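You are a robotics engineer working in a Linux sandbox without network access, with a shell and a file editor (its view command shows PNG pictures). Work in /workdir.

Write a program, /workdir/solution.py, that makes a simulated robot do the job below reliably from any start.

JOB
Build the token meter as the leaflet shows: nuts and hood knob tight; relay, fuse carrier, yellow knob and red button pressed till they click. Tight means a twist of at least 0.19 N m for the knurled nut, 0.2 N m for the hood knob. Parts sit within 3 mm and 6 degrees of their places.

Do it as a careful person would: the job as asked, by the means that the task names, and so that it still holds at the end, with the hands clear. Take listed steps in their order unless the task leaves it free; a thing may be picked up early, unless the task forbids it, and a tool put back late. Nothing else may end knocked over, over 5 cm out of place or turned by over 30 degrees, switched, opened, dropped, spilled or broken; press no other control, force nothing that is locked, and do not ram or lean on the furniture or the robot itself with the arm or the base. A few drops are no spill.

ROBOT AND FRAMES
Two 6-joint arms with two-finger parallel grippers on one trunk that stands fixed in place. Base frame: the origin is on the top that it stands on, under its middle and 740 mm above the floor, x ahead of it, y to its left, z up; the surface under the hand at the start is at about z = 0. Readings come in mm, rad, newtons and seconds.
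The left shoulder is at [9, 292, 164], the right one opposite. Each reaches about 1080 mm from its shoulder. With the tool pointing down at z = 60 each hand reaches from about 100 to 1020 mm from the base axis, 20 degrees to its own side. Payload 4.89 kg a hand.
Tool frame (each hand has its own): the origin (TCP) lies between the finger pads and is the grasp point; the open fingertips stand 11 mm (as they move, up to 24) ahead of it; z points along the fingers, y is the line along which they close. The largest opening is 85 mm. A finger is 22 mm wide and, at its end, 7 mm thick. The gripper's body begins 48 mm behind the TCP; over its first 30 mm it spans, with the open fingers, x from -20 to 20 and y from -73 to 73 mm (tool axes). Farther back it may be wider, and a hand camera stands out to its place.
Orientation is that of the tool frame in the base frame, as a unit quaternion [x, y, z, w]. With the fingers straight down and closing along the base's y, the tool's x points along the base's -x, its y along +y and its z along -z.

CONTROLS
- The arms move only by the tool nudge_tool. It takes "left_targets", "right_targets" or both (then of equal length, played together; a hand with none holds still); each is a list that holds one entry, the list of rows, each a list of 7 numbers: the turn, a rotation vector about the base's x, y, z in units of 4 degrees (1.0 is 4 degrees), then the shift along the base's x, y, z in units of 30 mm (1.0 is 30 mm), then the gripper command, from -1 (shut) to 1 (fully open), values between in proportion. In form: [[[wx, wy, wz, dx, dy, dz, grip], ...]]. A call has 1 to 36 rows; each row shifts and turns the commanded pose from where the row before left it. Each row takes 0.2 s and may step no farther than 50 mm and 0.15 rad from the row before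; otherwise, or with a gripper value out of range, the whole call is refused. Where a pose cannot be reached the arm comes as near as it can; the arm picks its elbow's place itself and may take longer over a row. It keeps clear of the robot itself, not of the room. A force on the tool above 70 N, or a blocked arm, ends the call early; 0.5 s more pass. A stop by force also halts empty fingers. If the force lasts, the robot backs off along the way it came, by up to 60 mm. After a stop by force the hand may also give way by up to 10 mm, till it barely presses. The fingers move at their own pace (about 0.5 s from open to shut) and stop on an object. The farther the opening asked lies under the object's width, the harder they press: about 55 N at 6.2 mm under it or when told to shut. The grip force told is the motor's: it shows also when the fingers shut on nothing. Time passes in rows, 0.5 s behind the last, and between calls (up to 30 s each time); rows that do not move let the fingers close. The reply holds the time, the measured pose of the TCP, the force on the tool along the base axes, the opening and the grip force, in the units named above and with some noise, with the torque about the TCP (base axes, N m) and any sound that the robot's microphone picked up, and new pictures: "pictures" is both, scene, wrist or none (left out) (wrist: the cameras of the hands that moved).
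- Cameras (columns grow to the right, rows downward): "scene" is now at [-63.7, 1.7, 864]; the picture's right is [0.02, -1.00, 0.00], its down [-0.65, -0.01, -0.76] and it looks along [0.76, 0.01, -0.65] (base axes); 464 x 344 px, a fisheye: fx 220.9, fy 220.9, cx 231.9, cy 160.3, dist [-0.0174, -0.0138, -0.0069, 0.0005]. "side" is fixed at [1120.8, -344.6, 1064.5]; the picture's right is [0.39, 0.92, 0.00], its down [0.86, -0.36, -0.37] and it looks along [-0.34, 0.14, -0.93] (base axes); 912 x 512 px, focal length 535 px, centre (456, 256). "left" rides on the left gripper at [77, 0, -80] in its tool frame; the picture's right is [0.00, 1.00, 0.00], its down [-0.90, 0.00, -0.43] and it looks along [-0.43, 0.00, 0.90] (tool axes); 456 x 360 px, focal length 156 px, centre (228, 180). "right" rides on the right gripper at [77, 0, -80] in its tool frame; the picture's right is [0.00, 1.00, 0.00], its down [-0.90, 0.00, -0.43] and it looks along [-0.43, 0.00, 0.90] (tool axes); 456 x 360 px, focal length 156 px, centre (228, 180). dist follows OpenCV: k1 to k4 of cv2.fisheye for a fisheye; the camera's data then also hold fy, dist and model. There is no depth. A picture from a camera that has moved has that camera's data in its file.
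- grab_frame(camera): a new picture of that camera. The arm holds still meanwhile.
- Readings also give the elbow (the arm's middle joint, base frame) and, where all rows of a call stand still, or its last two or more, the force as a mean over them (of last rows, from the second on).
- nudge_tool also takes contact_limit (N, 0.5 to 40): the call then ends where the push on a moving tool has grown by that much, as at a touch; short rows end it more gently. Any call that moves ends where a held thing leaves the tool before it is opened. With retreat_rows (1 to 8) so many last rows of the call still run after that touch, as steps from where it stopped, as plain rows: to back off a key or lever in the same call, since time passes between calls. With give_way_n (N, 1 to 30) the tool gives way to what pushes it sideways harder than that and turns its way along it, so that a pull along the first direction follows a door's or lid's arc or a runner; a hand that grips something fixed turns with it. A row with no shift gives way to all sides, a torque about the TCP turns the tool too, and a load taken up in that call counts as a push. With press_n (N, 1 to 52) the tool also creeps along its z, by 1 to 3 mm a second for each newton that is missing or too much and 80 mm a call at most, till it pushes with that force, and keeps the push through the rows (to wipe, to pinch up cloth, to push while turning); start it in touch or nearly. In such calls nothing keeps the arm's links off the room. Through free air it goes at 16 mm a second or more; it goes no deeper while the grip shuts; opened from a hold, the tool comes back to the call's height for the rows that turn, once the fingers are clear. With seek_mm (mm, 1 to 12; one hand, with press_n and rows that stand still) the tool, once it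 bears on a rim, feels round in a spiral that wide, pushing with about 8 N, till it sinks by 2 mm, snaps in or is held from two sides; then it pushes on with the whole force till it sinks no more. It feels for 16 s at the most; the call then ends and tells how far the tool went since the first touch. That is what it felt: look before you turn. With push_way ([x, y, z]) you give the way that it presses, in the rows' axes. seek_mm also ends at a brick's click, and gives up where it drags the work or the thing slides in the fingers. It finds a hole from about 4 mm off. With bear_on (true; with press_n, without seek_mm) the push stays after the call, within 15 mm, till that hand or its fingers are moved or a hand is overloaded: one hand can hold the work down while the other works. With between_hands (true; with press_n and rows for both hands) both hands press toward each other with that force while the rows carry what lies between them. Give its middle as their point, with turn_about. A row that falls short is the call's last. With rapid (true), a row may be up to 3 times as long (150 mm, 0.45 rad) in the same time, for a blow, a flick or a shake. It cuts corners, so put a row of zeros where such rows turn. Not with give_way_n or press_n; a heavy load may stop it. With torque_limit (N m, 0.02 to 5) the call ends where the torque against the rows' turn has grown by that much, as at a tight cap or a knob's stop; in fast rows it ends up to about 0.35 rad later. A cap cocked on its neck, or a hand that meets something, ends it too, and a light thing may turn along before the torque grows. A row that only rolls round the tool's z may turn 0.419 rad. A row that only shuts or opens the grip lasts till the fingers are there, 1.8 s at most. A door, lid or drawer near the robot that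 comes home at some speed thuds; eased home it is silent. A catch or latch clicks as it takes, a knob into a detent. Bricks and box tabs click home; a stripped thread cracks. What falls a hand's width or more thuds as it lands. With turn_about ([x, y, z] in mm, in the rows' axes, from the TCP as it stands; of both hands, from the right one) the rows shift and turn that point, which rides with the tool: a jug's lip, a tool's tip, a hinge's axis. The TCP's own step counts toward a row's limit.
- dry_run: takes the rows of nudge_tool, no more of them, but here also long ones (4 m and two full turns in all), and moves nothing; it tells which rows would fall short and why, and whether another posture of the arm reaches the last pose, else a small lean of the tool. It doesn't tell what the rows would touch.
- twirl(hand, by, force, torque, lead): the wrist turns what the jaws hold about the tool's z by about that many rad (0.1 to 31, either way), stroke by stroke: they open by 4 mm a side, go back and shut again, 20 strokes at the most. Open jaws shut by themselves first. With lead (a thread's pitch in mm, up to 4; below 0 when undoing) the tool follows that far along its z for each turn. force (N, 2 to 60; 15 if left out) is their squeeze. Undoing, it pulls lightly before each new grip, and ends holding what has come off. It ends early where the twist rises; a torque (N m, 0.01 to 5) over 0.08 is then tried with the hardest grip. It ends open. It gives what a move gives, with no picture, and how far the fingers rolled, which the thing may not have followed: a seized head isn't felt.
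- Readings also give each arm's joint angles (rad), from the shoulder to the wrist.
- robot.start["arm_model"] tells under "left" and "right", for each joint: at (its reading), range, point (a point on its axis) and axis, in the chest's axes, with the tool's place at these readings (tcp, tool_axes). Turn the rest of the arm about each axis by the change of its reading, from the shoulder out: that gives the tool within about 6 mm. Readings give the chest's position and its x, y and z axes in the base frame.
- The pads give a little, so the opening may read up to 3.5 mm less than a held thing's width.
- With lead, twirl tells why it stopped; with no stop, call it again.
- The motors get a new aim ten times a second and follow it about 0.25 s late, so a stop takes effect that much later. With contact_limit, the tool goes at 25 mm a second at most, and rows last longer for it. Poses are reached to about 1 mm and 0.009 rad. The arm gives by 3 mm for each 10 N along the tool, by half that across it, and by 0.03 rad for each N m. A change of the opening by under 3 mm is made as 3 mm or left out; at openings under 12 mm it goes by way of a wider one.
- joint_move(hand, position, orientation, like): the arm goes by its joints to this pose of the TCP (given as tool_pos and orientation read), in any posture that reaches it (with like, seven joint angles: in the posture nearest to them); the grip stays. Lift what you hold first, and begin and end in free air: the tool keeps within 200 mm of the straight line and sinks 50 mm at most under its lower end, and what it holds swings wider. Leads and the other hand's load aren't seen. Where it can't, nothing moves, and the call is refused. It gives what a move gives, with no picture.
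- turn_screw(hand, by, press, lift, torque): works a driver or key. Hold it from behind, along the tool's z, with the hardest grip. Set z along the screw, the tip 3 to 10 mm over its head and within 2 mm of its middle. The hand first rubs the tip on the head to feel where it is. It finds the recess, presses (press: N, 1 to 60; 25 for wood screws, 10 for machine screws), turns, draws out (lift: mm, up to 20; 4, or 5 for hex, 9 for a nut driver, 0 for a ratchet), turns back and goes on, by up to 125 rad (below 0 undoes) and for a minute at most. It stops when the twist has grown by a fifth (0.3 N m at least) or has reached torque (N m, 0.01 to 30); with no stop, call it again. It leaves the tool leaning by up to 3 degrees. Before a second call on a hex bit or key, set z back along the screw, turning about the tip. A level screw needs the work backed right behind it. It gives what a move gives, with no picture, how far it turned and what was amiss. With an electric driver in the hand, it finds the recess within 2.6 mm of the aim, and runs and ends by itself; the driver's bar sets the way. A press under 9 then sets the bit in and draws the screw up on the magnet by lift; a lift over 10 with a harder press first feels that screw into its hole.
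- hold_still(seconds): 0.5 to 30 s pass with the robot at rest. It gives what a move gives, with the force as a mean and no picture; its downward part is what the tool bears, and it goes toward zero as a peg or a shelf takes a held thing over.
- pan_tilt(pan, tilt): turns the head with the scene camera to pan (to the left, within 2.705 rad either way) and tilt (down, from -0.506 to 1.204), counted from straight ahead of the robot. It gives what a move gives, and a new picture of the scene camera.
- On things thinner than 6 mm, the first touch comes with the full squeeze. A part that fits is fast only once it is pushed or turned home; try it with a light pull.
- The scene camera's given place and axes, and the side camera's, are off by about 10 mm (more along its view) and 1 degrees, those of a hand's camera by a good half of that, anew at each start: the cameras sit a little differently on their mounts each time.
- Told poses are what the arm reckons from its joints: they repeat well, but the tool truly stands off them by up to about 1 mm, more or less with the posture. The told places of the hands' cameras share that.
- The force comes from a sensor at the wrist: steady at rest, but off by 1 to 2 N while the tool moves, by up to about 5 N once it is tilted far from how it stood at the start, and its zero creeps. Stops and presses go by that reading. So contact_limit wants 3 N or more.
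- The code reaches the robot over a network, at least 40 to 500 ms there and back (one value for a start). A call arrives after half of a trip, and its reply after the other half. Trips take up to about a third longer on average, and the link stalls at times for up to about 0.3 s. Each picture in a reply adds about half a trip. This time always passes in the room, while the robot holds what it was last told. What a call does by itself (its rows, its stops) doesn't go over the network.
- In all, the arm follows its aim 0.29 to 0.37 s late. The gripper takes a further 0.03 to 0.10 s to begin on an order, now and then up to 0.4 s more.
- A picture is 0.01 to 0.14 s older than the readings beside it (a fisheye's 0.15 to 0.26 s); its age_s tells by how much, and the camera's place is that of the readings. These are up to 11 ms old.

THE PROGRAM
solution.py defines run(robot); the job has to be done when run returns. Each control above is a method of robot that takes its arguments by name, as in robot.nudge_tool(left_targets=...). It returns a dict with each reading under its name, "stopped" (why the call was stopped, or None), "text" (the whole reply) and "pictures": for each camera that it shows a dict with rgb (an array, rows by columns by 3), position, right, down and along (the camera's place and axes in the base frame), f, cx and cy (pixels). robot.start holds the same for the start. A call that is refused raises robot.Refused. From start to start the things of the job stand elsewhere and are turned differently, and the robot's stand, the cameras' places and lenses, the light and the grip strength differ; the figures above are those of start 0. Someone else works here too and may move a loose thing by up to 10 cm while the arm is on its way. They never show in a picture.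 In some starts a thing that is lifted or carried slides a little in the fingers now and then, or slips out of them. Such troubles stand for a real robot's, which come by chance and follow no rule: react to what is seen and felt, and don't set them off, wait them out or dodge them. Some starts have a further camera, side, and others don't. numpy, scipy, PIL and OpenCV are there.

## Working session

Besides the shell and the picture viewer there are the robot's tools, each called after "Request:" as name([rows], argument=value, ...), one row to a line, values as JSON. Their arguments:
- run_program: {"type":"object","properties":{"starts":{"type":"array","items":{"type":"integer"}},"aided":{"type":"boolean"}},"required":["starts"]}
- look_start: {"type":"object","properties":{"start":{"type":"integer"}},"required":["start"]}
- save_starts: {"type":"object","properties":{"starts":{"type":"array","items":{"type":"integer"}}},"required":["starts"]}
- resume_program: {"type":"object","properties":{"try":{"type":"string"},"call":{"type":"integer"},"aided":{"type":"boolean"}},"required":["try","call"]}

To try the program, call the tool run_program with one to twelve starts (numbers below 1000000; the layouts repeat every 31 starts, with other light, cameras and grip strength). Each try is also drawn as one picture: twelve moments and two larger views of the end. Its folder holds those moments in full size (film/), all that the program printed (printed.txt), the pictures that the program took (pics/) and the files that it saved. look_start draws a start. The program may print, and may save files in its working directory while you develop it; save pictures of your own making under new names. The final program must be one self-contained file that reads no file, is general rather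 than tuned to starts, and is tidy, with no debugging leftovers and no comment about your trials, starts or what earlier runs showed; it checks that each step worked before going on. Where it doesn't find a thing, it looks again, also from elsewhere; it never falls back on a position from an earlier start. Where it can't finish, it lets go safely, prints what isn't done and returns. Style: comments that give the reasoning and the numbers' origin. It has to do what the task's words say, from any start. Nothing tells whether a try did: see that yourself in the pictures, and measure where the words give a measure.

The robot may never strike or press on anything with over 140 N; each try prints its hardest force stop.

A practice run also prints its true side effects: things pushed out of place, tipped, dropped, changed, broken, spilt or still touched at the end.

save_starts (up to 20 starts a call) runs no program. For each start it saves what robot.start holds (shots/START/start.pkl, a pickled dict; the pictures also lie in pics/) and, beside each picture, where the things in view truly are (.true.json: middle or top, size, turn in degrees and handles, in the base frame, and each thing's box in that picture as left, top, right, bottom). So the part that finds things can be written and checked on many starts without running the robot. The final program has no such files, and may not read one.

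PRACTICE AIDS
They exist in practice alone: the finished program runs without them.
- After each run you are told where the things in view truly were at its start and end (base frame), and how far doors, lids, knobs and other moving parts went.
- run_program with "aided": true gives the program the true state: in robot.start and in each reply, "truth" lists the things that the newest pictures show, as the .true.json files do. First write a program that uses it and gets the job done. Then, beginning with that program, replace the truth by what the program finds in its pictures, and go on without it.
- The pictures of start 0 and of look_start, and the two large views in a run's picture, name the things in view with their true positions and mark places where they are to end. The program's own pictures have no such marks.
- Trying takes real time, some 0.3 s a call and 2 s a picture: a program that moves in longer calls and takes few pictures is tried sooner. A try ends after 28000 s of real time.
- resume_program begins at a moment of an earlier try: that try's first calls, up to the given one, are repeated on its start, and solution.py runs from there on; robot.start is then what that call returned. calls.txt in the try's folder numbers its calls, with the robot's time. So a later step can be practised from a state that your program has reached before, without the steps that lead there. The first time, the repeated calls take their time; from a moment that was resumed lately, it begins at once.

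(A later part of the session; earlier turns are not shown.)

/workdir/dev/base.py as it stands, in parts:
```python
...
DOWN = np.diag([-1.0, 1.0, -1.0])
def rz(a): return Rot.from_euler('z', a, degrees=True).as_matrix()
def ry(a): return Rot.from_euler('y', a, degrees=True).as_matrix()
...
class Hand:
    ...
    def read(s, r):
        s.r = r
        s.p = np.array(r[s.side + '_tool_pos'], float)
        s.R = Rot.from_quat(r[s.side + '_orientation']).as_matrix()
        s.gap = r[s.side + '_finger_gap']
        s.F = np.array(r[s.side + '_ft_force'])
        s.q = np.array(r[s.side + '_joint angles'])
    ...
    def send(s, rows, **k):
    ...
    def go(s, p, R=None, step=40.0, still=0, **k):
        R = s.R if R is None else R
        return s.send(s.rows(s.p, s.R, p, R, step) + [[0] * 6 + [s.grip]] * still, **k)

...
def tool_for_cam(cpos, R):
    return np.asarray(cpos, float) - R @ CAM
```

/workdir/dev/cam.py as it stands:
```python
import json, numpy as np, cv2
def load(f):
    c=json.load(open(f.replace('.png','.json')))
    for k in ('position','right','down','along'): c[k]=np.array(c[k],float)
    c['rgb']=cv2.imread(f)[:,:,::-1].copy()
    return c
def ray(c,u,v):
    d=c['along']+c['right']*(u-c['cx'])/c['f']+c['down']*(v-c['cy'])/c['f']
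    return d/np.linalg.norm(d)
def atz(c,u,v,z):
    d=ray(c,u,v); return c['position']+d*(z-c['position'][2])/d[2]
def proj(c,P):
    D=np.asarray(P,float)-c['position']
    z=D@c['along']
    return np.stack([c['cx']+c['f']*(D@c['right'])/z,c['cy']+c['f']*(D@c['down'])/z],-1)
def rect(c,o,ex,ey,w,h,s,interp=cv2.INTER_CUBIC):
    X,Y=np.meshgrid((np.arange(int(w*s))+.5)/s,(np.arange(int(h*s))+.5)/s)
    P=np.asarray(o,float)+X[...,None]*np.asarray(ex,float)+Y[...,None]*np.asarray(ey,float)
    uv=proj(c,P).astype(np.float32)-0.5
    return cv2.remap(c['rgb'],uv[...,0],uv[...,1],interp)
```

View /workdir/pics/m.png

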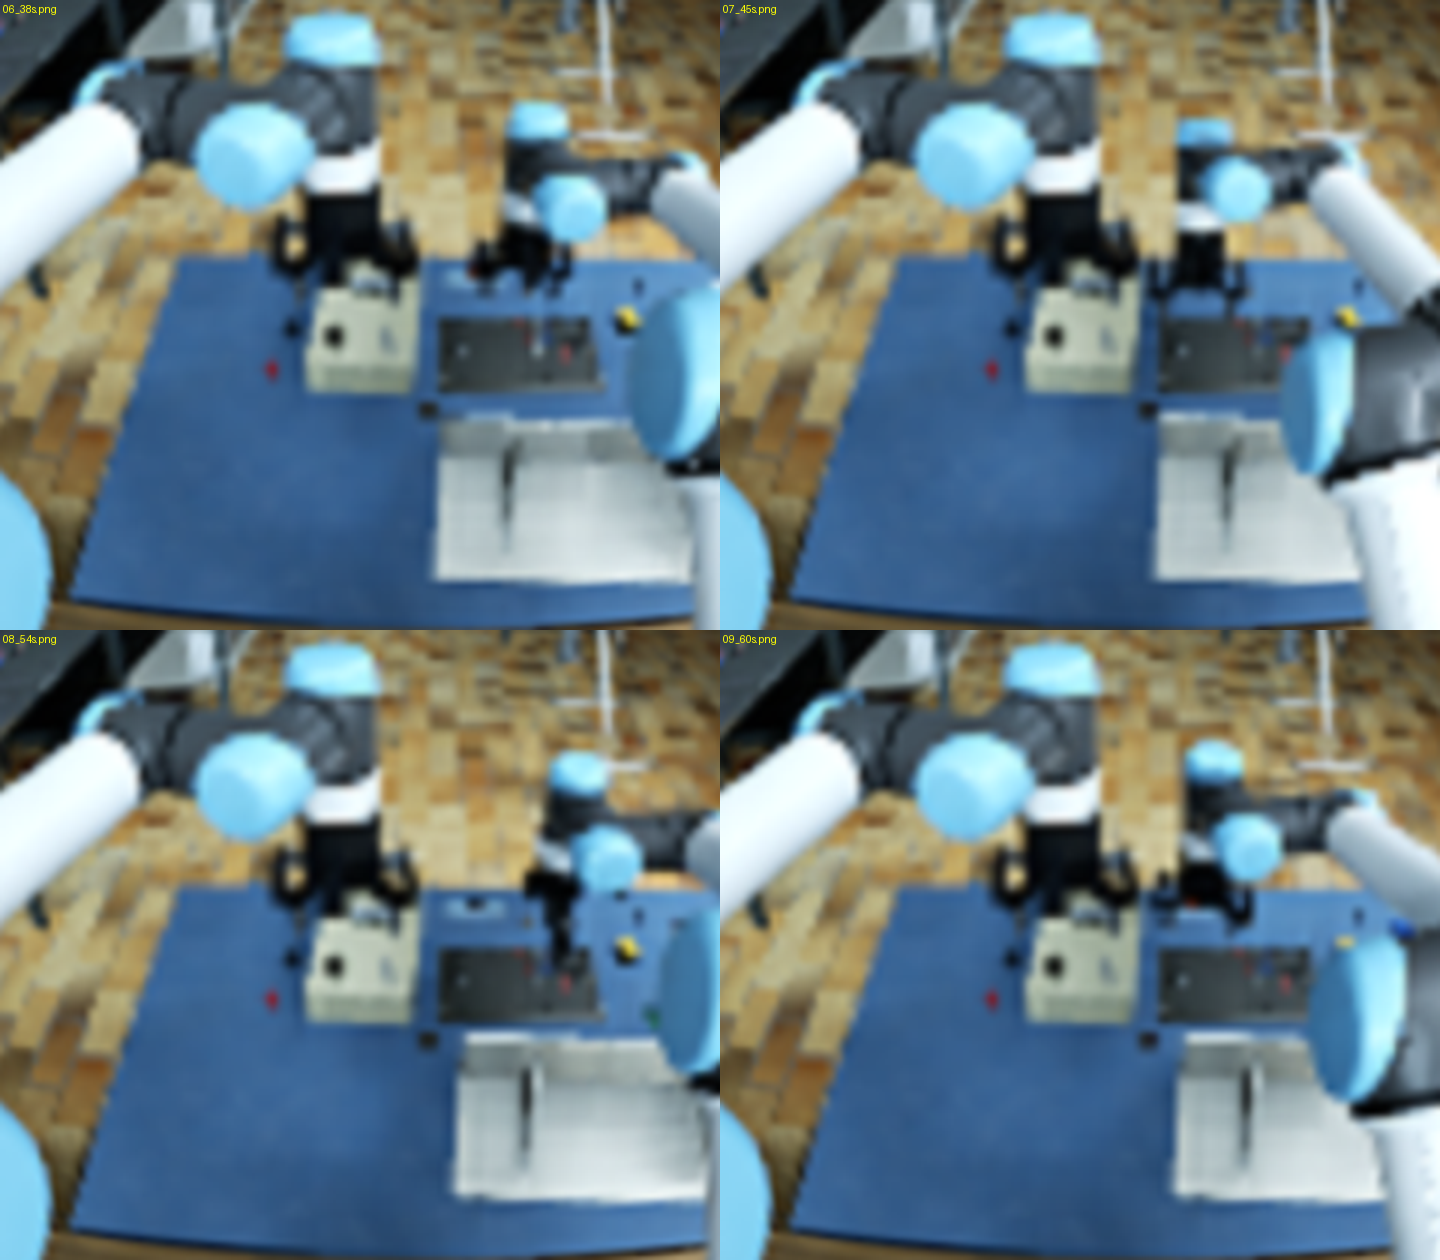

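View /workdir/pics/leaf.png

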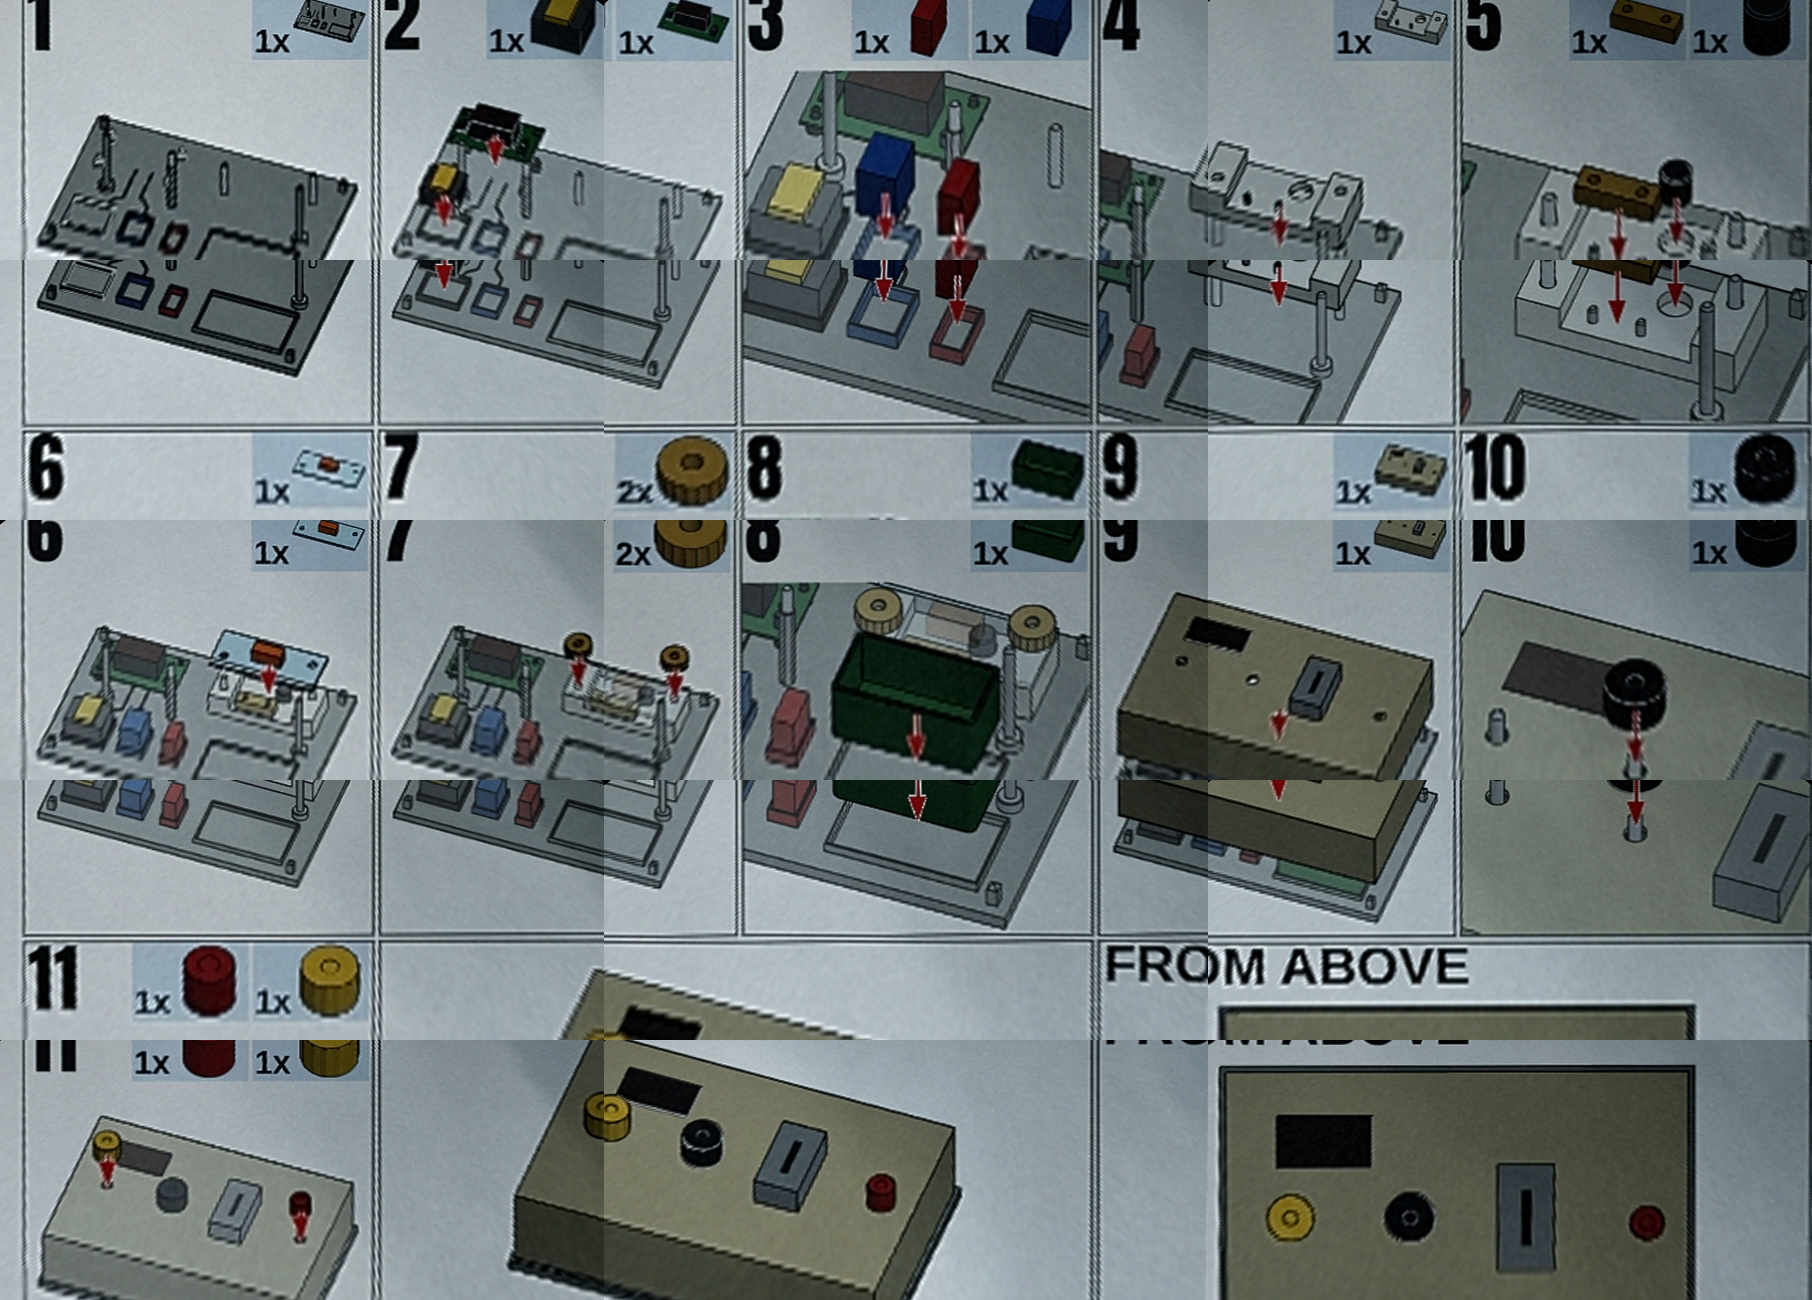

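```bash
cd /workdir
python3 - <<'E'
import sys,pickle; sys.path.insert(0,'/workdir/dev')
from cam import *
L=pickle.load(open('/workdir/runs/005_start0/log.pkl','rb'))
ims=[cv2.resize(L[k]['rgb'][:290],None,fx=2,fy=2,interpolation=cv2.INTER_CUBIC) for k in ('P1','P2','P3','P7','P8','P9')]
cv2.imwrite('/workdir/pics/m.png',np.vstack([np.hstack(ims[i:i+2]) for i in (0,2,4)])[:,:,::-1])
E
```

```text
(no output)
```

View /workdir/pics/m.png

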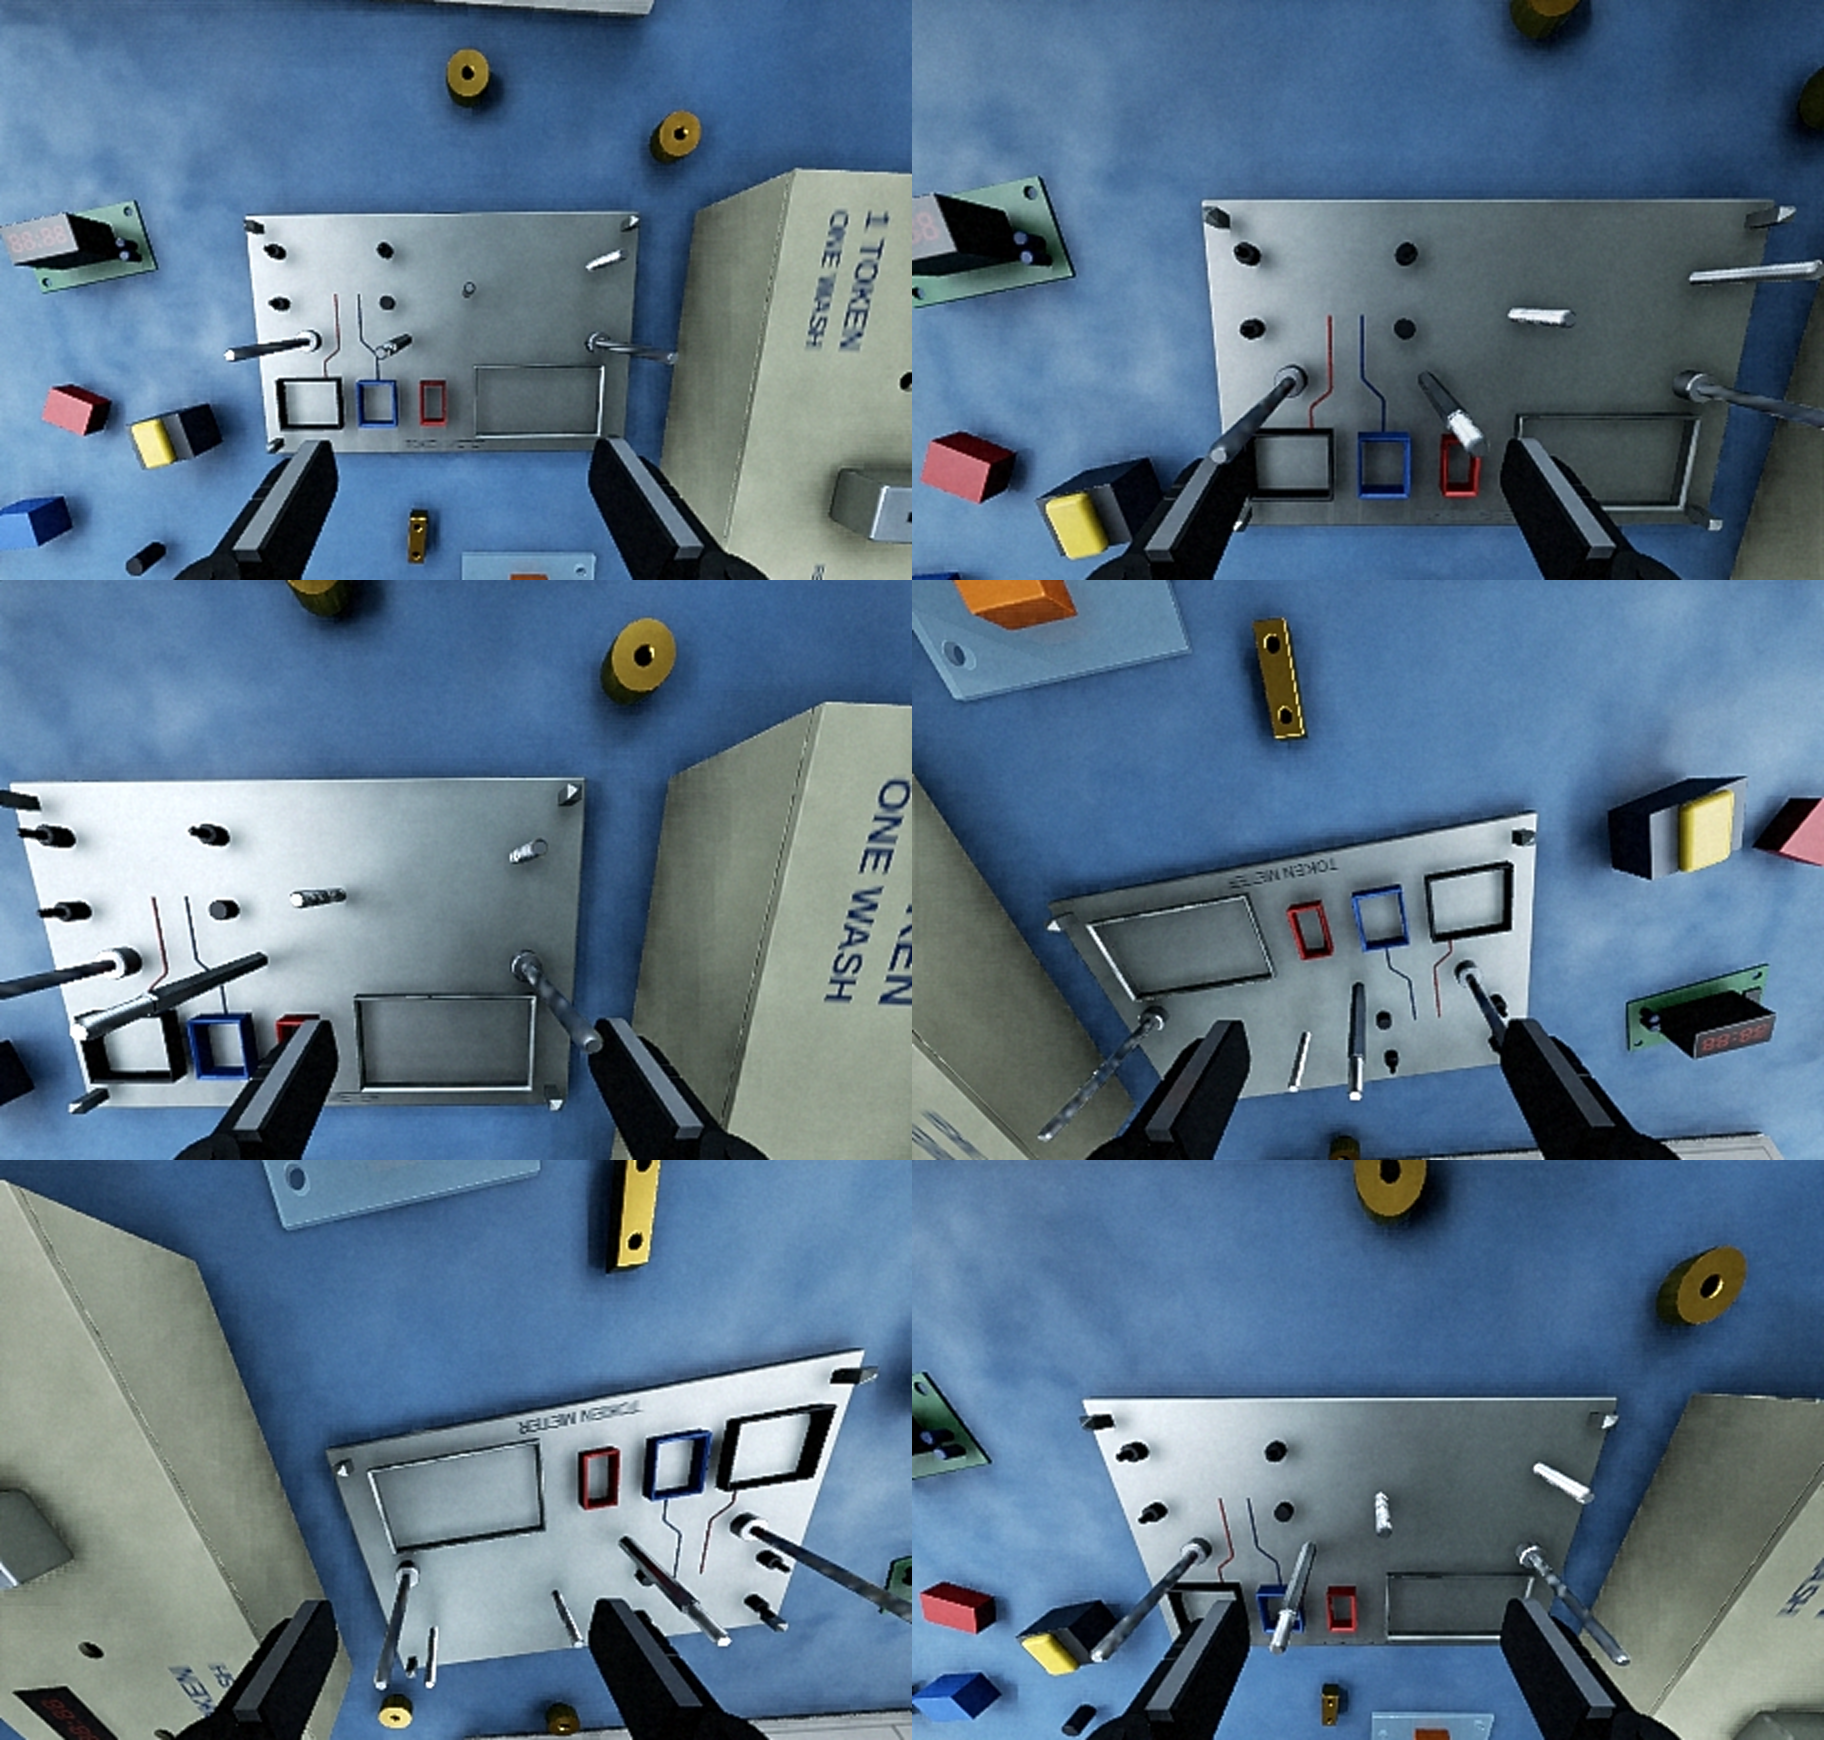

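```bash
cd /workdir; cat > dev/kin.py <<'E'

def arm_points(side, p, R):
    s = 1.0 if side == 'right' else -1.0
    base = np.array([60.0, -420.0 * s, 164.0])
    z = R[:, 2]
    W = np.asarray(p, float) - 242.0 * z
    d = W - base
    r = math.hypot(d[0], d[1])
    if r < 200: return None
    a = math.atan2(d[1], d[0]) - s * math.asin(134.0 / r)
    e = np.array([math.cos(a), math.sin(a), 0.0]); n = np.array([-e[1], e[0], 0.0]); l = s * n
    a6 = np.cross(z, n)
    if np.linalg.norm(a6) < 0.15: return None
    a6 /= np.linalg.norm(a6)
    K = W - 100.0 * a6
    kr, kz = (K - base) @ e, K[2] - base[2]
    D = math.hypot(kr, kz)
    if D > 815: return None
    el = math.atan2(kz, kr) + math.acos((D * D + 425.0 ** 2 - 392.0 ** 2) / (2 * D * 425.0))
    E = base + 425.0 * (math.cos(el) * e + np.array([0, 0, math.sin(el)]))
    roll = math.atan2(-R[:, 0] @ np.cross(z, a6), -R[:, 0] @ a6)
    return dict(base=base, E=E, K=K, W=W, l=l, a6=a6, D=D, roll=roll, q1=a * s)

def arm_capsules(A, p, R):
    l, E, K, W = A['l'], A['E'], A['K'], A['W']
    z = R[:, 2]
    return [(A['base'] + 138 * l, E + 138 * l, 56), (E + 10 * l, E + 150 * l, 62), (E + 7 * l, K - 127 * l, 42),
            (K - 135 * l, K, 44), (K - 20 * A['a6'], W, 44), (W - 15 * z, p - 110 * z, 44),
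            (p + R @ [0, -50, -65], p + R @ [0, 50, -65], 24), (p + R @ [80, -15, -90], p + R @ [80, 15, -90], 25),
            (p + R @ [0, -48, -40], p + R @ [0, -46, 3], 12), (p + R @ [0, 48, -40], p + R @ [0, 46, 3], 12)]

def box_dist(P, box):
    c, R, h = box
    q = np.abs((P - c) @ R) - h
    return np.linalg.norm(np.maximum(q, 0), axis=-1) + np.minimum(q.max(-1), 0)

def clearance(side, p, R, boxes):
    p = np.asarray(p, float)
    A = arm_points(side, p, R)
    if A is None or abs(A['roll']) > 3.0: return -999
    t = np.linspace(0, 1, 14)[:, None]
    best = 999
    for a, b, r in arm_capsules(A, p, R):
        P = a + t * (b - a)
        best = min(best, P[:, 2].min() - r, *[box_dist(P, bx).min() - r for bx in boxes])
    return best

def truth_boxes(things):
    out = []
    for t in things:
        c = np.array(t['centre'], float); sz = np.array(t['size'], float); Y = rz(t['yaw'])
        if 'leaflet' in t['name']:
            Y = rz(t['yaw'] - 90)
            out.append((c + Y @ [22, 0, 3], Y @ ry(-30), np.array([3, 210, 149.])))
        elif t['tilt']:
            out.append((c, np.eye(3), np.array([20, 20, c[2]])))
        else:
            out.append((c, Y, sz / 2))
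    return out
E
cat > dev/truth.py <<'E'
import json,glob
def things(s):
    T={}
    for f in sorted(glob.glob(f'/workdir/shots/{s}/pics/*.true.json')):
        for t in json.load(open(f))['things']: T[(t['name'],tuple(t['centre']))]=t
    return list(T.values())
E
python3 - <<'E'
exec(open('/workdir/dev/base.py').read()); exec(open('/workdir/dev/kin.py').read()); exec(open('/workdir/dev/truth.py').read())
np.set_printoptions(precision=2,suppress=True)
L=pickle.load(open('/workdir/runs/005_start0/log.pkl','rb'))
B=truth_boxes(things(0))
for k,v in L.items():
    if k[0]=='P':
        A=arm_points('right',v['tp'],v['tR'])
        print(k,round(A['q1'],3),v['q'][0],round(A['roll'],3),v['q'][6],A['E'],round(164+425*math.cos(v['q'][1])),round(clearance('right',v['tp'],v['tR'],B)))
st=pickle.load(open('/workdir/shots/0/start.pkl','rb'))
print(arm_points('left',st['left_tool_pos'],DOWN), st['left_joint angles'])
# reach table: for each part and layout, best arm clearance to the leaflet when gripping with radial tilt
for s in range(31):
    T=things(s); B=truth_boxes([t for t in T if 'leaflet' in t['name']])
    out=[]
    for t in T:
        if 'leaflet' in t['name']: continue
        res={}
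        for side in('right','left'):
            b=np.array([60,-420 if side=='right' else 420]); d=np.array(t['centre'][:2])-b; az=math.degrees(math.atan2(d[1],d[0]))
            cs=[]
            for tilt in (0,10,20,30,40,50,60):
                R=rz(az)@ry(-tilt)@DOWN
                p=np.array([*t['centre'][:2],max(t['foot_top_z'][1]-20,3)])-22*R[:,2]
                A=arm_points(side,p,R)
                if A is None: cs.append(-999); continue
                tt=np.linspace(0,1,30)[:,None]
                cs.append(min(box_dist(a+tt*(b2-a),B[0]).min()-r for a,b2,r in arm_capsules(A,p,R)[:6]))
            res[side]=cs
        if res['right'][0]<15:
            f=lambda cs: next((f"{10*i}" for i,c in enumerate(cs) if c>=15), f"x({max(cs):.0f})")
            l=f(res['left']); r=f(res['right'])
            if l!='0': out.append(f"{t['name'].split()[-1]}({t['centre'][0]:.0f},{t['centre'][1]:.0f}) R{r} L{l if l!='x(-999)' else '-'}")
    print(s,'; '.join(out))
E
```

```text
P0 0.191 0.192 0.187 0.188 [ 354.25 -362.99  465.32] 466 97
P1 0.171 0.171 0.169 0.169 [ 435.89 -355.11  351.41] 351 23
P2 0.105 0.105 0.097 0.098 [ 403.52 -383.83  411.61] 411 53
P3 0.246 0.246 0.242 0.243 [ 426.48 -328.13  358.61] 359 30
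P4 0.245 0.244 0.241 0.241 [ 432.34 -326.92  346.55] 347 18
P5 0.158 0.159 0.157 0.157 [ 441.09 -359.12  342.01] 342 13
P6 0.125 0.124 -1.443 -1.442 [ 344.43 -384.39  477.78] 478 81
P7 0.129 0.129 -2.838 -2.836 [ 362.64 -380.63  459.77] 460 79
P8 0.253 0.253 -2.712 -2.712 [ 380.35 -337.2   430.74] 430 38
P9 0.202 0.202 0.202 0.201 [ 337.67 -363.22  480.7 ] 481 80
P10 0.224 0.223 1.789 1.789 [ 355.42 -352.69  462.03] 462 90
{'base': array([ 60., 420., 164.]), 'E': array([147.97, 385.03, 578.32]), 'K': array([462.67, 115.74, 570.4 ]), 'W': array([555.6,  78.8, 570.4]), 'l': array([-0.37, -0.93, -0.  ]), 'a6': array([ 0.93, -0.37,  0.  ]), 'D': 633.9755185606796, 'roll': -0.37835039979482105, 'q1': 0.3783503997948211} [0.379, 0.225, 0.0, 1.367, 1.59, 1.571, 0.377]
0 rail(930,-172) R10 L40; magnet(943,-371) R10 L-; cover(970,-89) R30 L30
1 track(952,-261) R10 L-; cover(952,-164) R20 L40; relay(933,-518) R10 L-; knob(913,-8) R20 L10; button(986,-99) Rx(14) L40
2 magnet(1002,35) Rx(-64) L30; cover(922,-61) R20 L20; carrier(914,-187) R10 L40; nut(967,150) Rx(-45) L10
3 track(981,-433) R20 L-; magnet(944,-56) R30 L20; cover(917,-155) R10 L30; button(977,8) Rx(-19) L20
4 track(975,-260) R20 L-; cover(969,-117) R30 L40; nut(972,22) Rx(-22) L20; nut(984,155) Rx(-41) L10
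5 rail(924,-87) R20 L20; cover(943,-297) R10 L-; relay(951,-505) R10 L-; carrier(636,-314) Rx(14) L10; nut(917,14) R30 L10; button(969,-138) R30 L40
6 magnet(1003,-229) R30 L-; cover(979,51) Rx(-47) L20; relay(983,-451) R20 L-; nut(991,-42) Rx(-12) L30
7 transformer(935,-358) R10 L-; track(917,-588) R10 L-; rail(975,-89) R40 L40; magnet(927,-116) R10 L30; cover(956,44) Rx(-17) L20; nut(949,-296) R10 L-
8 rail(890,-701) R10 L-; magnet(925,-410) R10 L-; cup(955,-516) R10 L-; carrier(901,-601) R10 L-; nut(947,-213) R10 L60; knob(910,65) R40 L10
9 cover(910,-111) R10 L20; knob(941,-404) R10 L-; button(893,-24) R10 L10
10 cover(952,-200) R10 L50; nut(914,30) Rx(10) L10
11 transformer(961,-523) R10 L-; magnet(974,-425) R10 L-; cover(938,-102) Rx(11) L30; relay(975,-367) R10 L-; carrier(957,-285) R10 L-; button(959,-8) Rx(-21) L20
12 transformer(985,-278) R20 L-; cover(930,26) R40 L10; carrier(926,-209) R10 L40; knob(936,115) Rx(-38) L10
13 transformer(950,-342) R10 L-; track(942,-206) R10 L50; rail(1012,-325) R30 L-; cover(919,-49) R20 L20; nut(997,-36) Rx(-19) L30
14 rail(930,-171) R10 L40; magnet(940,-279) R10 L-; nut(984,-72) Rx(7) L40; knob(985,71) Rx(-64) L20; knob(968,-441) R10 L-
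15 board(962,-428) R10 L-; transformer(610,-454) R60 Lx(-27); carrier(962,-247) R10 L-; button(970,1) Rx(-8) L20
16 cover(937,-162) R10 L40; nut(963,-406) R10 L-; nut(939,136) Rx(-42) L10; button(935,-88) R20 L30
17 track(935,-283) R10 L-; magnet(947,-209) R10 L50; cover(955,14) Rx(-1) L20; nut(947,-152) R20 L40; nut(978,340) Rx(-999) L10; knob(911,-579) R10 L-
18 board(989,-410) R20 L-; cover(970,-21) Rx(2) L30; nut(985,88) Rx(-57) L20
19 board(975,-432) R20 L-; transformer(978,-320) R20 L-; cover(944,-188) R10 L50; button(941,-64) R20 L20
20 rail(974,-381) R10 L-; magnet(945,55) Rx(-24) L10; cover(961,-40) Rx(-2) L30; cup(949,-565) R10 L-; carrier(571,-431) R30 Lx(9); nut(967,-194) R20 L60; knob(948,-330) R10 L-
21 board(958,-477) R10 L-; cover(907,-149) R10 L30; nut(924,43) Rx(14) L10; knob(955,108) Rx(-52) L10
22 track(943,-480) R10 L-; cover(930,-56) R20 L20; cup(933,-367) R10 L-; knob(924,-176) R10 L40; knob(989,-216) R30 L-
23 board(924,-445) R10 L-; cover(921,-174) R10 L40; relay(885,-698) R10 L-; nut(893,-57) R10 L10; nut(958,35) Rx(-14) L20; knob(954,-317) R10 L-
24 transformer(653,-357) Rx(15) Lx(-19); cover(937,-290) R10 L-; cup(938,-599) R10 L-
25 cover(956,-111) R20 L30; nut(989,50) Rx(-50) L20; nut(979,-212) R20 L-
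26 track(925,-201) R10 L40; magnet(948,-75) R30 L30; cup(951,-601) R10 L-; nut(976,-347) R20 L-; knob(993,-186) R30 L-
27 transformer(957,-494) R10 L-; magnet(936,-76) R20 L20; cover(927,-176) R10 L40; cup(954,-408) R10 L-; nut(976,34) Rx(-33) L20; button(1006,172) Rx(-999) L20
28 transformer(976,-313) R20 L-; cover(948,-65) R30 L30; nut(944,-167) R10 L40; button(997,259) Rx(-999) L10
29 board(500,-528) R30 L60; cover(935,-118) R20 L30; nut(961,-44) R40 L30; button(916,40) R30 L10
30 track(939,-434) R10 L-; cover(946,-246) R10 L-; nut(915,-145) R10 L30; nut(987,-89) Rx(10) L40; knob(1004,19) Rx(-57) L30; knob(982,-656) R30 L-; button(886,-85) R10 L20
```

```bash
cd /workdir; cat > dev/e3.py <<'E'
def path_ok(side, a, b, boxes, m):
    (p0, R0), (p1, R1) = a, b
    w = Rot.from_matrix(R1 @ R0.T).as_rotvec()
    n = max(2, int(np.linalg.norm(p1 - p0) / 15 + np.linalg.norm(w) / 0.08))
    return all(clearance(side, p0 + t * (p1 - p0), Rot.from_rotvec(w * t).as_matrix() @ R0, boxes) > m for t in np.linspace(0, 1, n)[1:])
rng = np.random.default_rng(0)
def route(side, a, b, boxes, m=8):
    if path_ok(side, a, b, boxes, m): return [b]
    up = np.array([0, 0, 1.])
    for dz in (50, 100):
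        w = [a, (a[0] + up * dz, a[1]), (b[0] + up * dz, b[1]), b]
        if all(path_ok(side, w[i], w[i + 1], boxes, m) for i in range(3)): return w[1:]
    for k in range(300):
        v = ((a[0] + b[0]) / 2 + rng.normal(0, 70, 3) + [-40, 0, 70], rz(rng.uniform(-90, 90)) @ DOWN)
        if clearance(side, *v, boxes) < m: continue
        for dz in (0, 40):
            w = [a, (a[0] + up * dz, a[1]), v, (b[0] + up * dz, b[1]), b]
            if all(path_ok(side, w[i], w[i + 1], boxes, m) for i in range(4)): return w[1:]
def shot(h, name, p, R, boxes, log):
    p = np.asarray(p, float)
    if clearance(h.side, p, R, boxes) < 10: return False
    w = route(h.side, (h.p, h.R), (p, R), boxes)
    if w is None: return False
    rows = []; a = (h.p, h.R)
    for b in w:
        rows += h.rows(*a, *b, step=30) + [[0] * 6 + [h.grip]]; a = b
    r = h.send(rows + [[0] * 6 + [h.grip]] * 3, pictures='wrist')
    log[name] = dict(r['pictures'][h.side], tp=h.p, tR=h.R, q=h.q, side=h.side, gap=h.gap)
    return True
def around(h, t, boxes, log, tag=''):
    c = np.array(t['centre'], float); top = t['foot_top_z'][1]; nm = t['name'].replace(' ', '_') + tag
    big = max(t['size']) > 60
    for yaw in (0, 90, 160, -90):
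        R = rz(yaw) @ DOWN
        for dz in (0, 15, 30, 60):
            cp = np.array([c[0], c[1], top + 106 + dz]) + rz(yaw) @ [-22, 0, 0]
            if shot(h, f'{nm}_top{yaw}', tool_for_cam(cp, R), R, boxes, log): break
    for yaw in (-120, -60, 0, 60, 120):
        R = rz(yaw) @ ry(-35) @ DOWN
        for dz in (0, 12, 25, 45):
            cp = np.array([c[0], c[1], top + 46 + dz]) + rz(yaw) @ [-(75 if big else 52) - dz * .6, 0, 0]
            if shot(h, f'{nm}_obl{yaw}', tool_for_cam(cp, R), R, boxes, log): break
def run(robot):
    log = {}
    T = THINGS
    boxes = truth_boxes(T) + [(np.array([785, -150, 42.]), np.eye(3), np.array([78, 124, 43.]))]
    h = Hand(robot, 'right', robot.start); g = Hand(robot, 'left', robot.start)
    g.go([560, 330, 330], DOWN)
    for i, (yaw, tilt, c) in enumerate([(0, 0, (720, -150, 260)), (0, -20, (640, -150, 220)), (60, 0, (750, -220, 210)), (120, 0, (830, -220, 210)), (165, 0, (860, -170, 210)),
                                        (-60, 0, (750, -80, 210)), (-120, 0, (830, -80, 210)), (0, 0, (740, -230, 195)), (0, 0, (740, -80, 195)), (0, 0, (780, -200, 195)), (0, 0, (780, -100, 195)),
                                        (0, -35, (660, -210, 125)), (0, -35, (660, -90, 125)), (90, -35, (790, -310, 125)), (60, -35, (730, -290, 125)), (-60, -30, (700, -20, 150)), (110, -30, (850, -290, 130))]):
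        R = rz(yaw) @ ry(tilt) @ DOWN
        print(i, shot(h, f'plate{i}', tool_for_cam(c, R), R, boxes, log))
    for t in T:
        if t['centre'][1] < -100 and t['centre'][0] < 935 and 'leaflet' not in t['name']:
            around(h, t, boxes, log)
    for t in T:
        if t['name'] in ('round magnet', 'track cover'): around(h, t, boxes, log)
    shot(h, 'park', [600, -450, 330], DOWN, boxes, log)
    for t in T:
        if t['centre'][1] > 100: around(g, t, boxes, log, 'L')
    for i, (yaw, tilt, c) in enumerate([(0, 0, (740, 85, 240)), (0, 0, (800, 85, 200)), (-90, 0, (830, 160, 220)), (90, 0, (830, 40, 220)), (0, -30, (650, 85, 150)), (-90, -30, (830, 230, 150)), (-150, 0, (900, 130, 220))]):
        R = rz(yaw) @ ry(tilt) @ DOWN
        print(i, shot(g, f'hood{i}', tool_for_cam(c, R), R, boxes, log))
    pickle.dump(log, open('log.pkl', 'wb'))
    print(list(log))
E
python3 - <<'E'
exec(open('/workdir/dev/truth.py').read())
open('/workdir/solution.py','w').write(open('/workdir/dev/base.py').read()+open('/workdir/dev/kin.py').read()+'THINGS='+repr(things(0))+'\n'+open('/workdir/dev/e3.py').read())
E
```

```text
(no output)
```

Request:
run_program(starts=[0])

```text
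start 0: the program ran to its end; ended at 405 s after 93 calls; force stops 0; side effects: none; picture: runs/006_start0/film.png
truly, at the start (base frame, mm): timer board middle [723.0, -383.0, 13.0], turned 101.0 degrees; transformer middle [847.0, -331.0, 16.0], turned 103.0 degrees; token track middle [899.0, -547.0, 12.0], turned 51.0 degrees; gauge rail middle [930.0, -172.0, 6.0], turned -4.0 degrees; round magnet middle [943.0, -371.0, 9.0], turned 0.0 degrees; track cover middle [970.0, -89.0, 9.0], turned 89.0 degrees; cash cup middle [717.0, -526.0, 20.0], turned -177.0 degrees; meter hood middle [830.0, 85.0, 41.0], turned -3.0 degrees; relay middle [913.0, -449.0, 10.0], turned -85.0 degrees; fuse carrier middle [831.0, -405.0, 6.0], turned -115.0 degrees; knurled nut middle [665.0, -10.0, 8.0], turned -143.0 degrees; knurled nut middle [632.0, -134.0, 8.0], turned 57.0 degrees; hood knob middle [828.0, 209.0, 9.0], turned 165.0 degrees; minutes knob middle [601.0, -546.0, 9.0], turned 175.0 degrees; return button middle [742.0, 229.0, 9.0], turned -81.0 degrees; meter leaflet middle [486.0, -231.0, 133.0], turned 86.0 degrees
truly, at the end (base frame, mm): timer board middle [669.0, -413.0, 13.0], turned 99.0 degrees; transformer middle [847.0, -331.0, 16.0], turned 103.0 degrees; token track middle [899.0, -547.0, 12.0], turned 51.0 degrees; gauge rail middle [930.0, -172.0, 6.0], turned -4.0 degrees; round magnet middle [943.0, -371.0, 9.0], turned 0.0 degrees; track cover middle [970.0, -89.0, 9.0], turned 89.0 degrees; cash cup middle [717.0, -526.0, 20.0], turned -177.0 degrees; meter hood middle [830.0, 85.0, 41.0], turned -3.0 degrees; relay middle [913.0, -449.0, 10.0], turned -85.0 degrees; fuse carrier middle [831.0, -405.0, 6.0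], turned -115.0 degrees; knurled nut middle [665.0, -10.0, 8.0], turned -143.0 degrees; knurled nut middle [632.0, -134.0, 8.0], turned 57.0 degrees; hood knob middle [828.0, 209.0, 9.0], turned 165.0 degrees; minutes knob middle [601.0, -546.0, 9.0], turned 175.0 degrees; return button middle [742.0, 229.0, 9.0], turned -81.0 degrees; meter back plate middle [785.0, -150.0, 42.0], turned 90.0 degrees
0 True
1 True
2 True
3 True
4 True
5 True
6 True
7 True
8 True
9 True
10 True
11 False
12 False
13 False
14 False
15 True
16 False
STOPPED stopped in row 10 (right hand): the arm was blocked (upper arm on something outside); the commanded pose is now the measured one
0 True
1 True
2 True
3 True
4 True
5 True
6 True
['plate0', 'plate1', 'plate2', 'plate3', 'plate4', 'plate5', 'plate6', 'plate7', 'plate8', 'plate9', 'plate10', 'plate15', 'timer_board_top0', 'timer_board_top90', 'timer_board_top160', 'timer_board_top-90', 'timer_board_obl-120', 'timer_board_obl-60', 'timer_board_obl60', 'timer_board_obl120', 'transformer_top0', 'transformer_top90', 'transformer_top160', 'transformer_top-90', 'transformer_obl-120', 'transformer_obl-60', 'transformer_obl0', 'token_track_top90', 'token_track_top-90', 'token_track_obl-60', 'token_track_obl0', 'token_track_obl60', 'cash_cup_top0', 'cash_cup_top90', 'cash_cup_top-90', 'cash_cup_obl-120', 'cash_cup_obl-60', 'cash_cup_obl0', 'cash_cup_obl60', 'cash_cup_obl120', 'relay_top90', 'relay_top160', 'relay_top-90', 'relay_obl-60', 'relay_obl0', 'relay_obl60', 'fuse_carrier_top0', 'fuse_carrier_top90', 'fuse_carrier_top160', 'fuse_carrier_top-90', 'fuse_carrier_obl-120', 'fuse_carrier_obl-60', 'fuse_carrier_obl0', 'fuse_carrier_obl60', 'fuse_carrier_obl120', 'knurled_nut_top0', 'knurled_nut_top90', 'knurled_nut_top160', 'knurled_nut_top-90',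 'minutes_knob_top0', 'minutes_knob_top90', 'minutes_knob_top-90', 'minutes_knob_obl-120', 'minutes_knob_obl0', 'minutes_knob_obl60', 'minutes_knob_obl120', 'round_magnet_top160', 'round_magnet_obl-60', 'round_magnet_obl0', 'round_magnet_obl60', 'track_cover_obl60', 'park', 'hood_knobL_top90', 'hood_knobL_top160', 'return_buttonL_top0', 'return_buttonL_top90', 'return_buttonL_top160', 'hood0', 'hood1', 'hood2', 'hood3', 'hood4', 'hood5', 'hood6']
```

```bash
cd /workdir
python3 - <<'E'
exec(open('/workdir/dev/base.py').read()); exec(open('/workdir/dev/kin.py').read()); exec(open('/workdir/dev/truth.py').read())
import sys; sys.path.insert(0,'/workdir/dev')
from cam import *
np.set_printoptions(precision=1,suppress=True)
L=pickle.load(open('/workdir/runs/006_start0/log.pkl','rb'))
B=truth_boxes([t for t in things(0) if 'leaflet' in t['name']])
for i,(k,v) in enumerate(L.items()):
    A=arm_points(v['side'],v['tp'],v['tR'])
    tt=np.linspace(0,1,60)[:,None]
    cl=[box_dist(a+tt*(b2-a),B[0]).min()-r for a,b2,r in arm_capsules(A,v['tp'],v['tR'])[:6]]
    if min(cl)<32: print(i,k,v['tp'],A['E'],round(A['D']),np.array(cl))
ims=[cv2.resize(L[k]['rgb'][:290],None,fx=1,fy=1,interpolation=cv2.INTER_CUBIC) for k in L if k.startswith('timer')]
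cv2.imwrite('/workdir/pics/m.png',np.vstack([np.hstack(ims[i:i+4]) for i in (0,4)])[:,:,::-1])
E
python3 - <<'E'
t=[l.split() for l in open('/workdir/runs/006_start0/calls.txt')]
print([ (x[0],x[1]) for x in t[60:80]])
E
```

```text
28 token_track_top-90 [ 899.2 -602.1   50.5] [ 401.2 -553.1  379.6] 759 [ 24.9  53.4 116.4 323.8 306.3 350.3]
37 cash_cup_obl0 [ 750.7 -525.5   63.9] [ 266.9 -514.3  523.1] 464 [158.4 212.  101.6  41.1  22.  138.5]
42 relay_top-90 [ 914.2 -505.1   46.8] [ 414.6 -512.5  379.3] 758 [ 28.5  51.4  89.4 309.4 294.8 335. ]
60 minutes_knob_top90 [ 600.7 -491.    45.2] [ 198.8 -475.2  561.9] 447 [206.9 280.8  92.3  42.4  26.2  66.6]
63 minutes_knob_obl0 [ 650.  -546.4   55.4] [ 212.1 -515.5  549.2] 365 [175.9 250.3 127.4  17.7  14.9  83.8]
67 round_magnet_obl-60 [ 968.6 -414.5   54.6] [ 437.8 -423.3  358.6] 746 [ 22.7  30.3  49.3 254.8 235.1 340.7]
69 round_magnet_obl60 [ 971.8 -321.9   42.9] [ 425.5 -489.   369.6] 735 [ 22.6  42.   67.2 256.2 242.7 340. ]
70 track_cover_obl60 [ 969.8 -112.6  101.2] [ 436.3 -395.6  360.1] 764 [ 30.   31.6  51.3 275.4 255.8 348.6]
[('61', '250.7'), ('62', '257.1'), ('63', '262.8'), ('64', '266.6'), ('65', '275.0'), ('66', '277.9'), ('67', '282.3'), ('68', '288.0'), ('69', '294.8'), ('70', '298.0'), ('71', '307.3'), ('72', '309.2'), ('73', '312.7'), ('74', '316.3'), ('75', '321.8'), ('76', '330.1'), ('77', '331.8'), ('78', '335.3'), ('79', '338.9'), ('80', '342.4')]
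```

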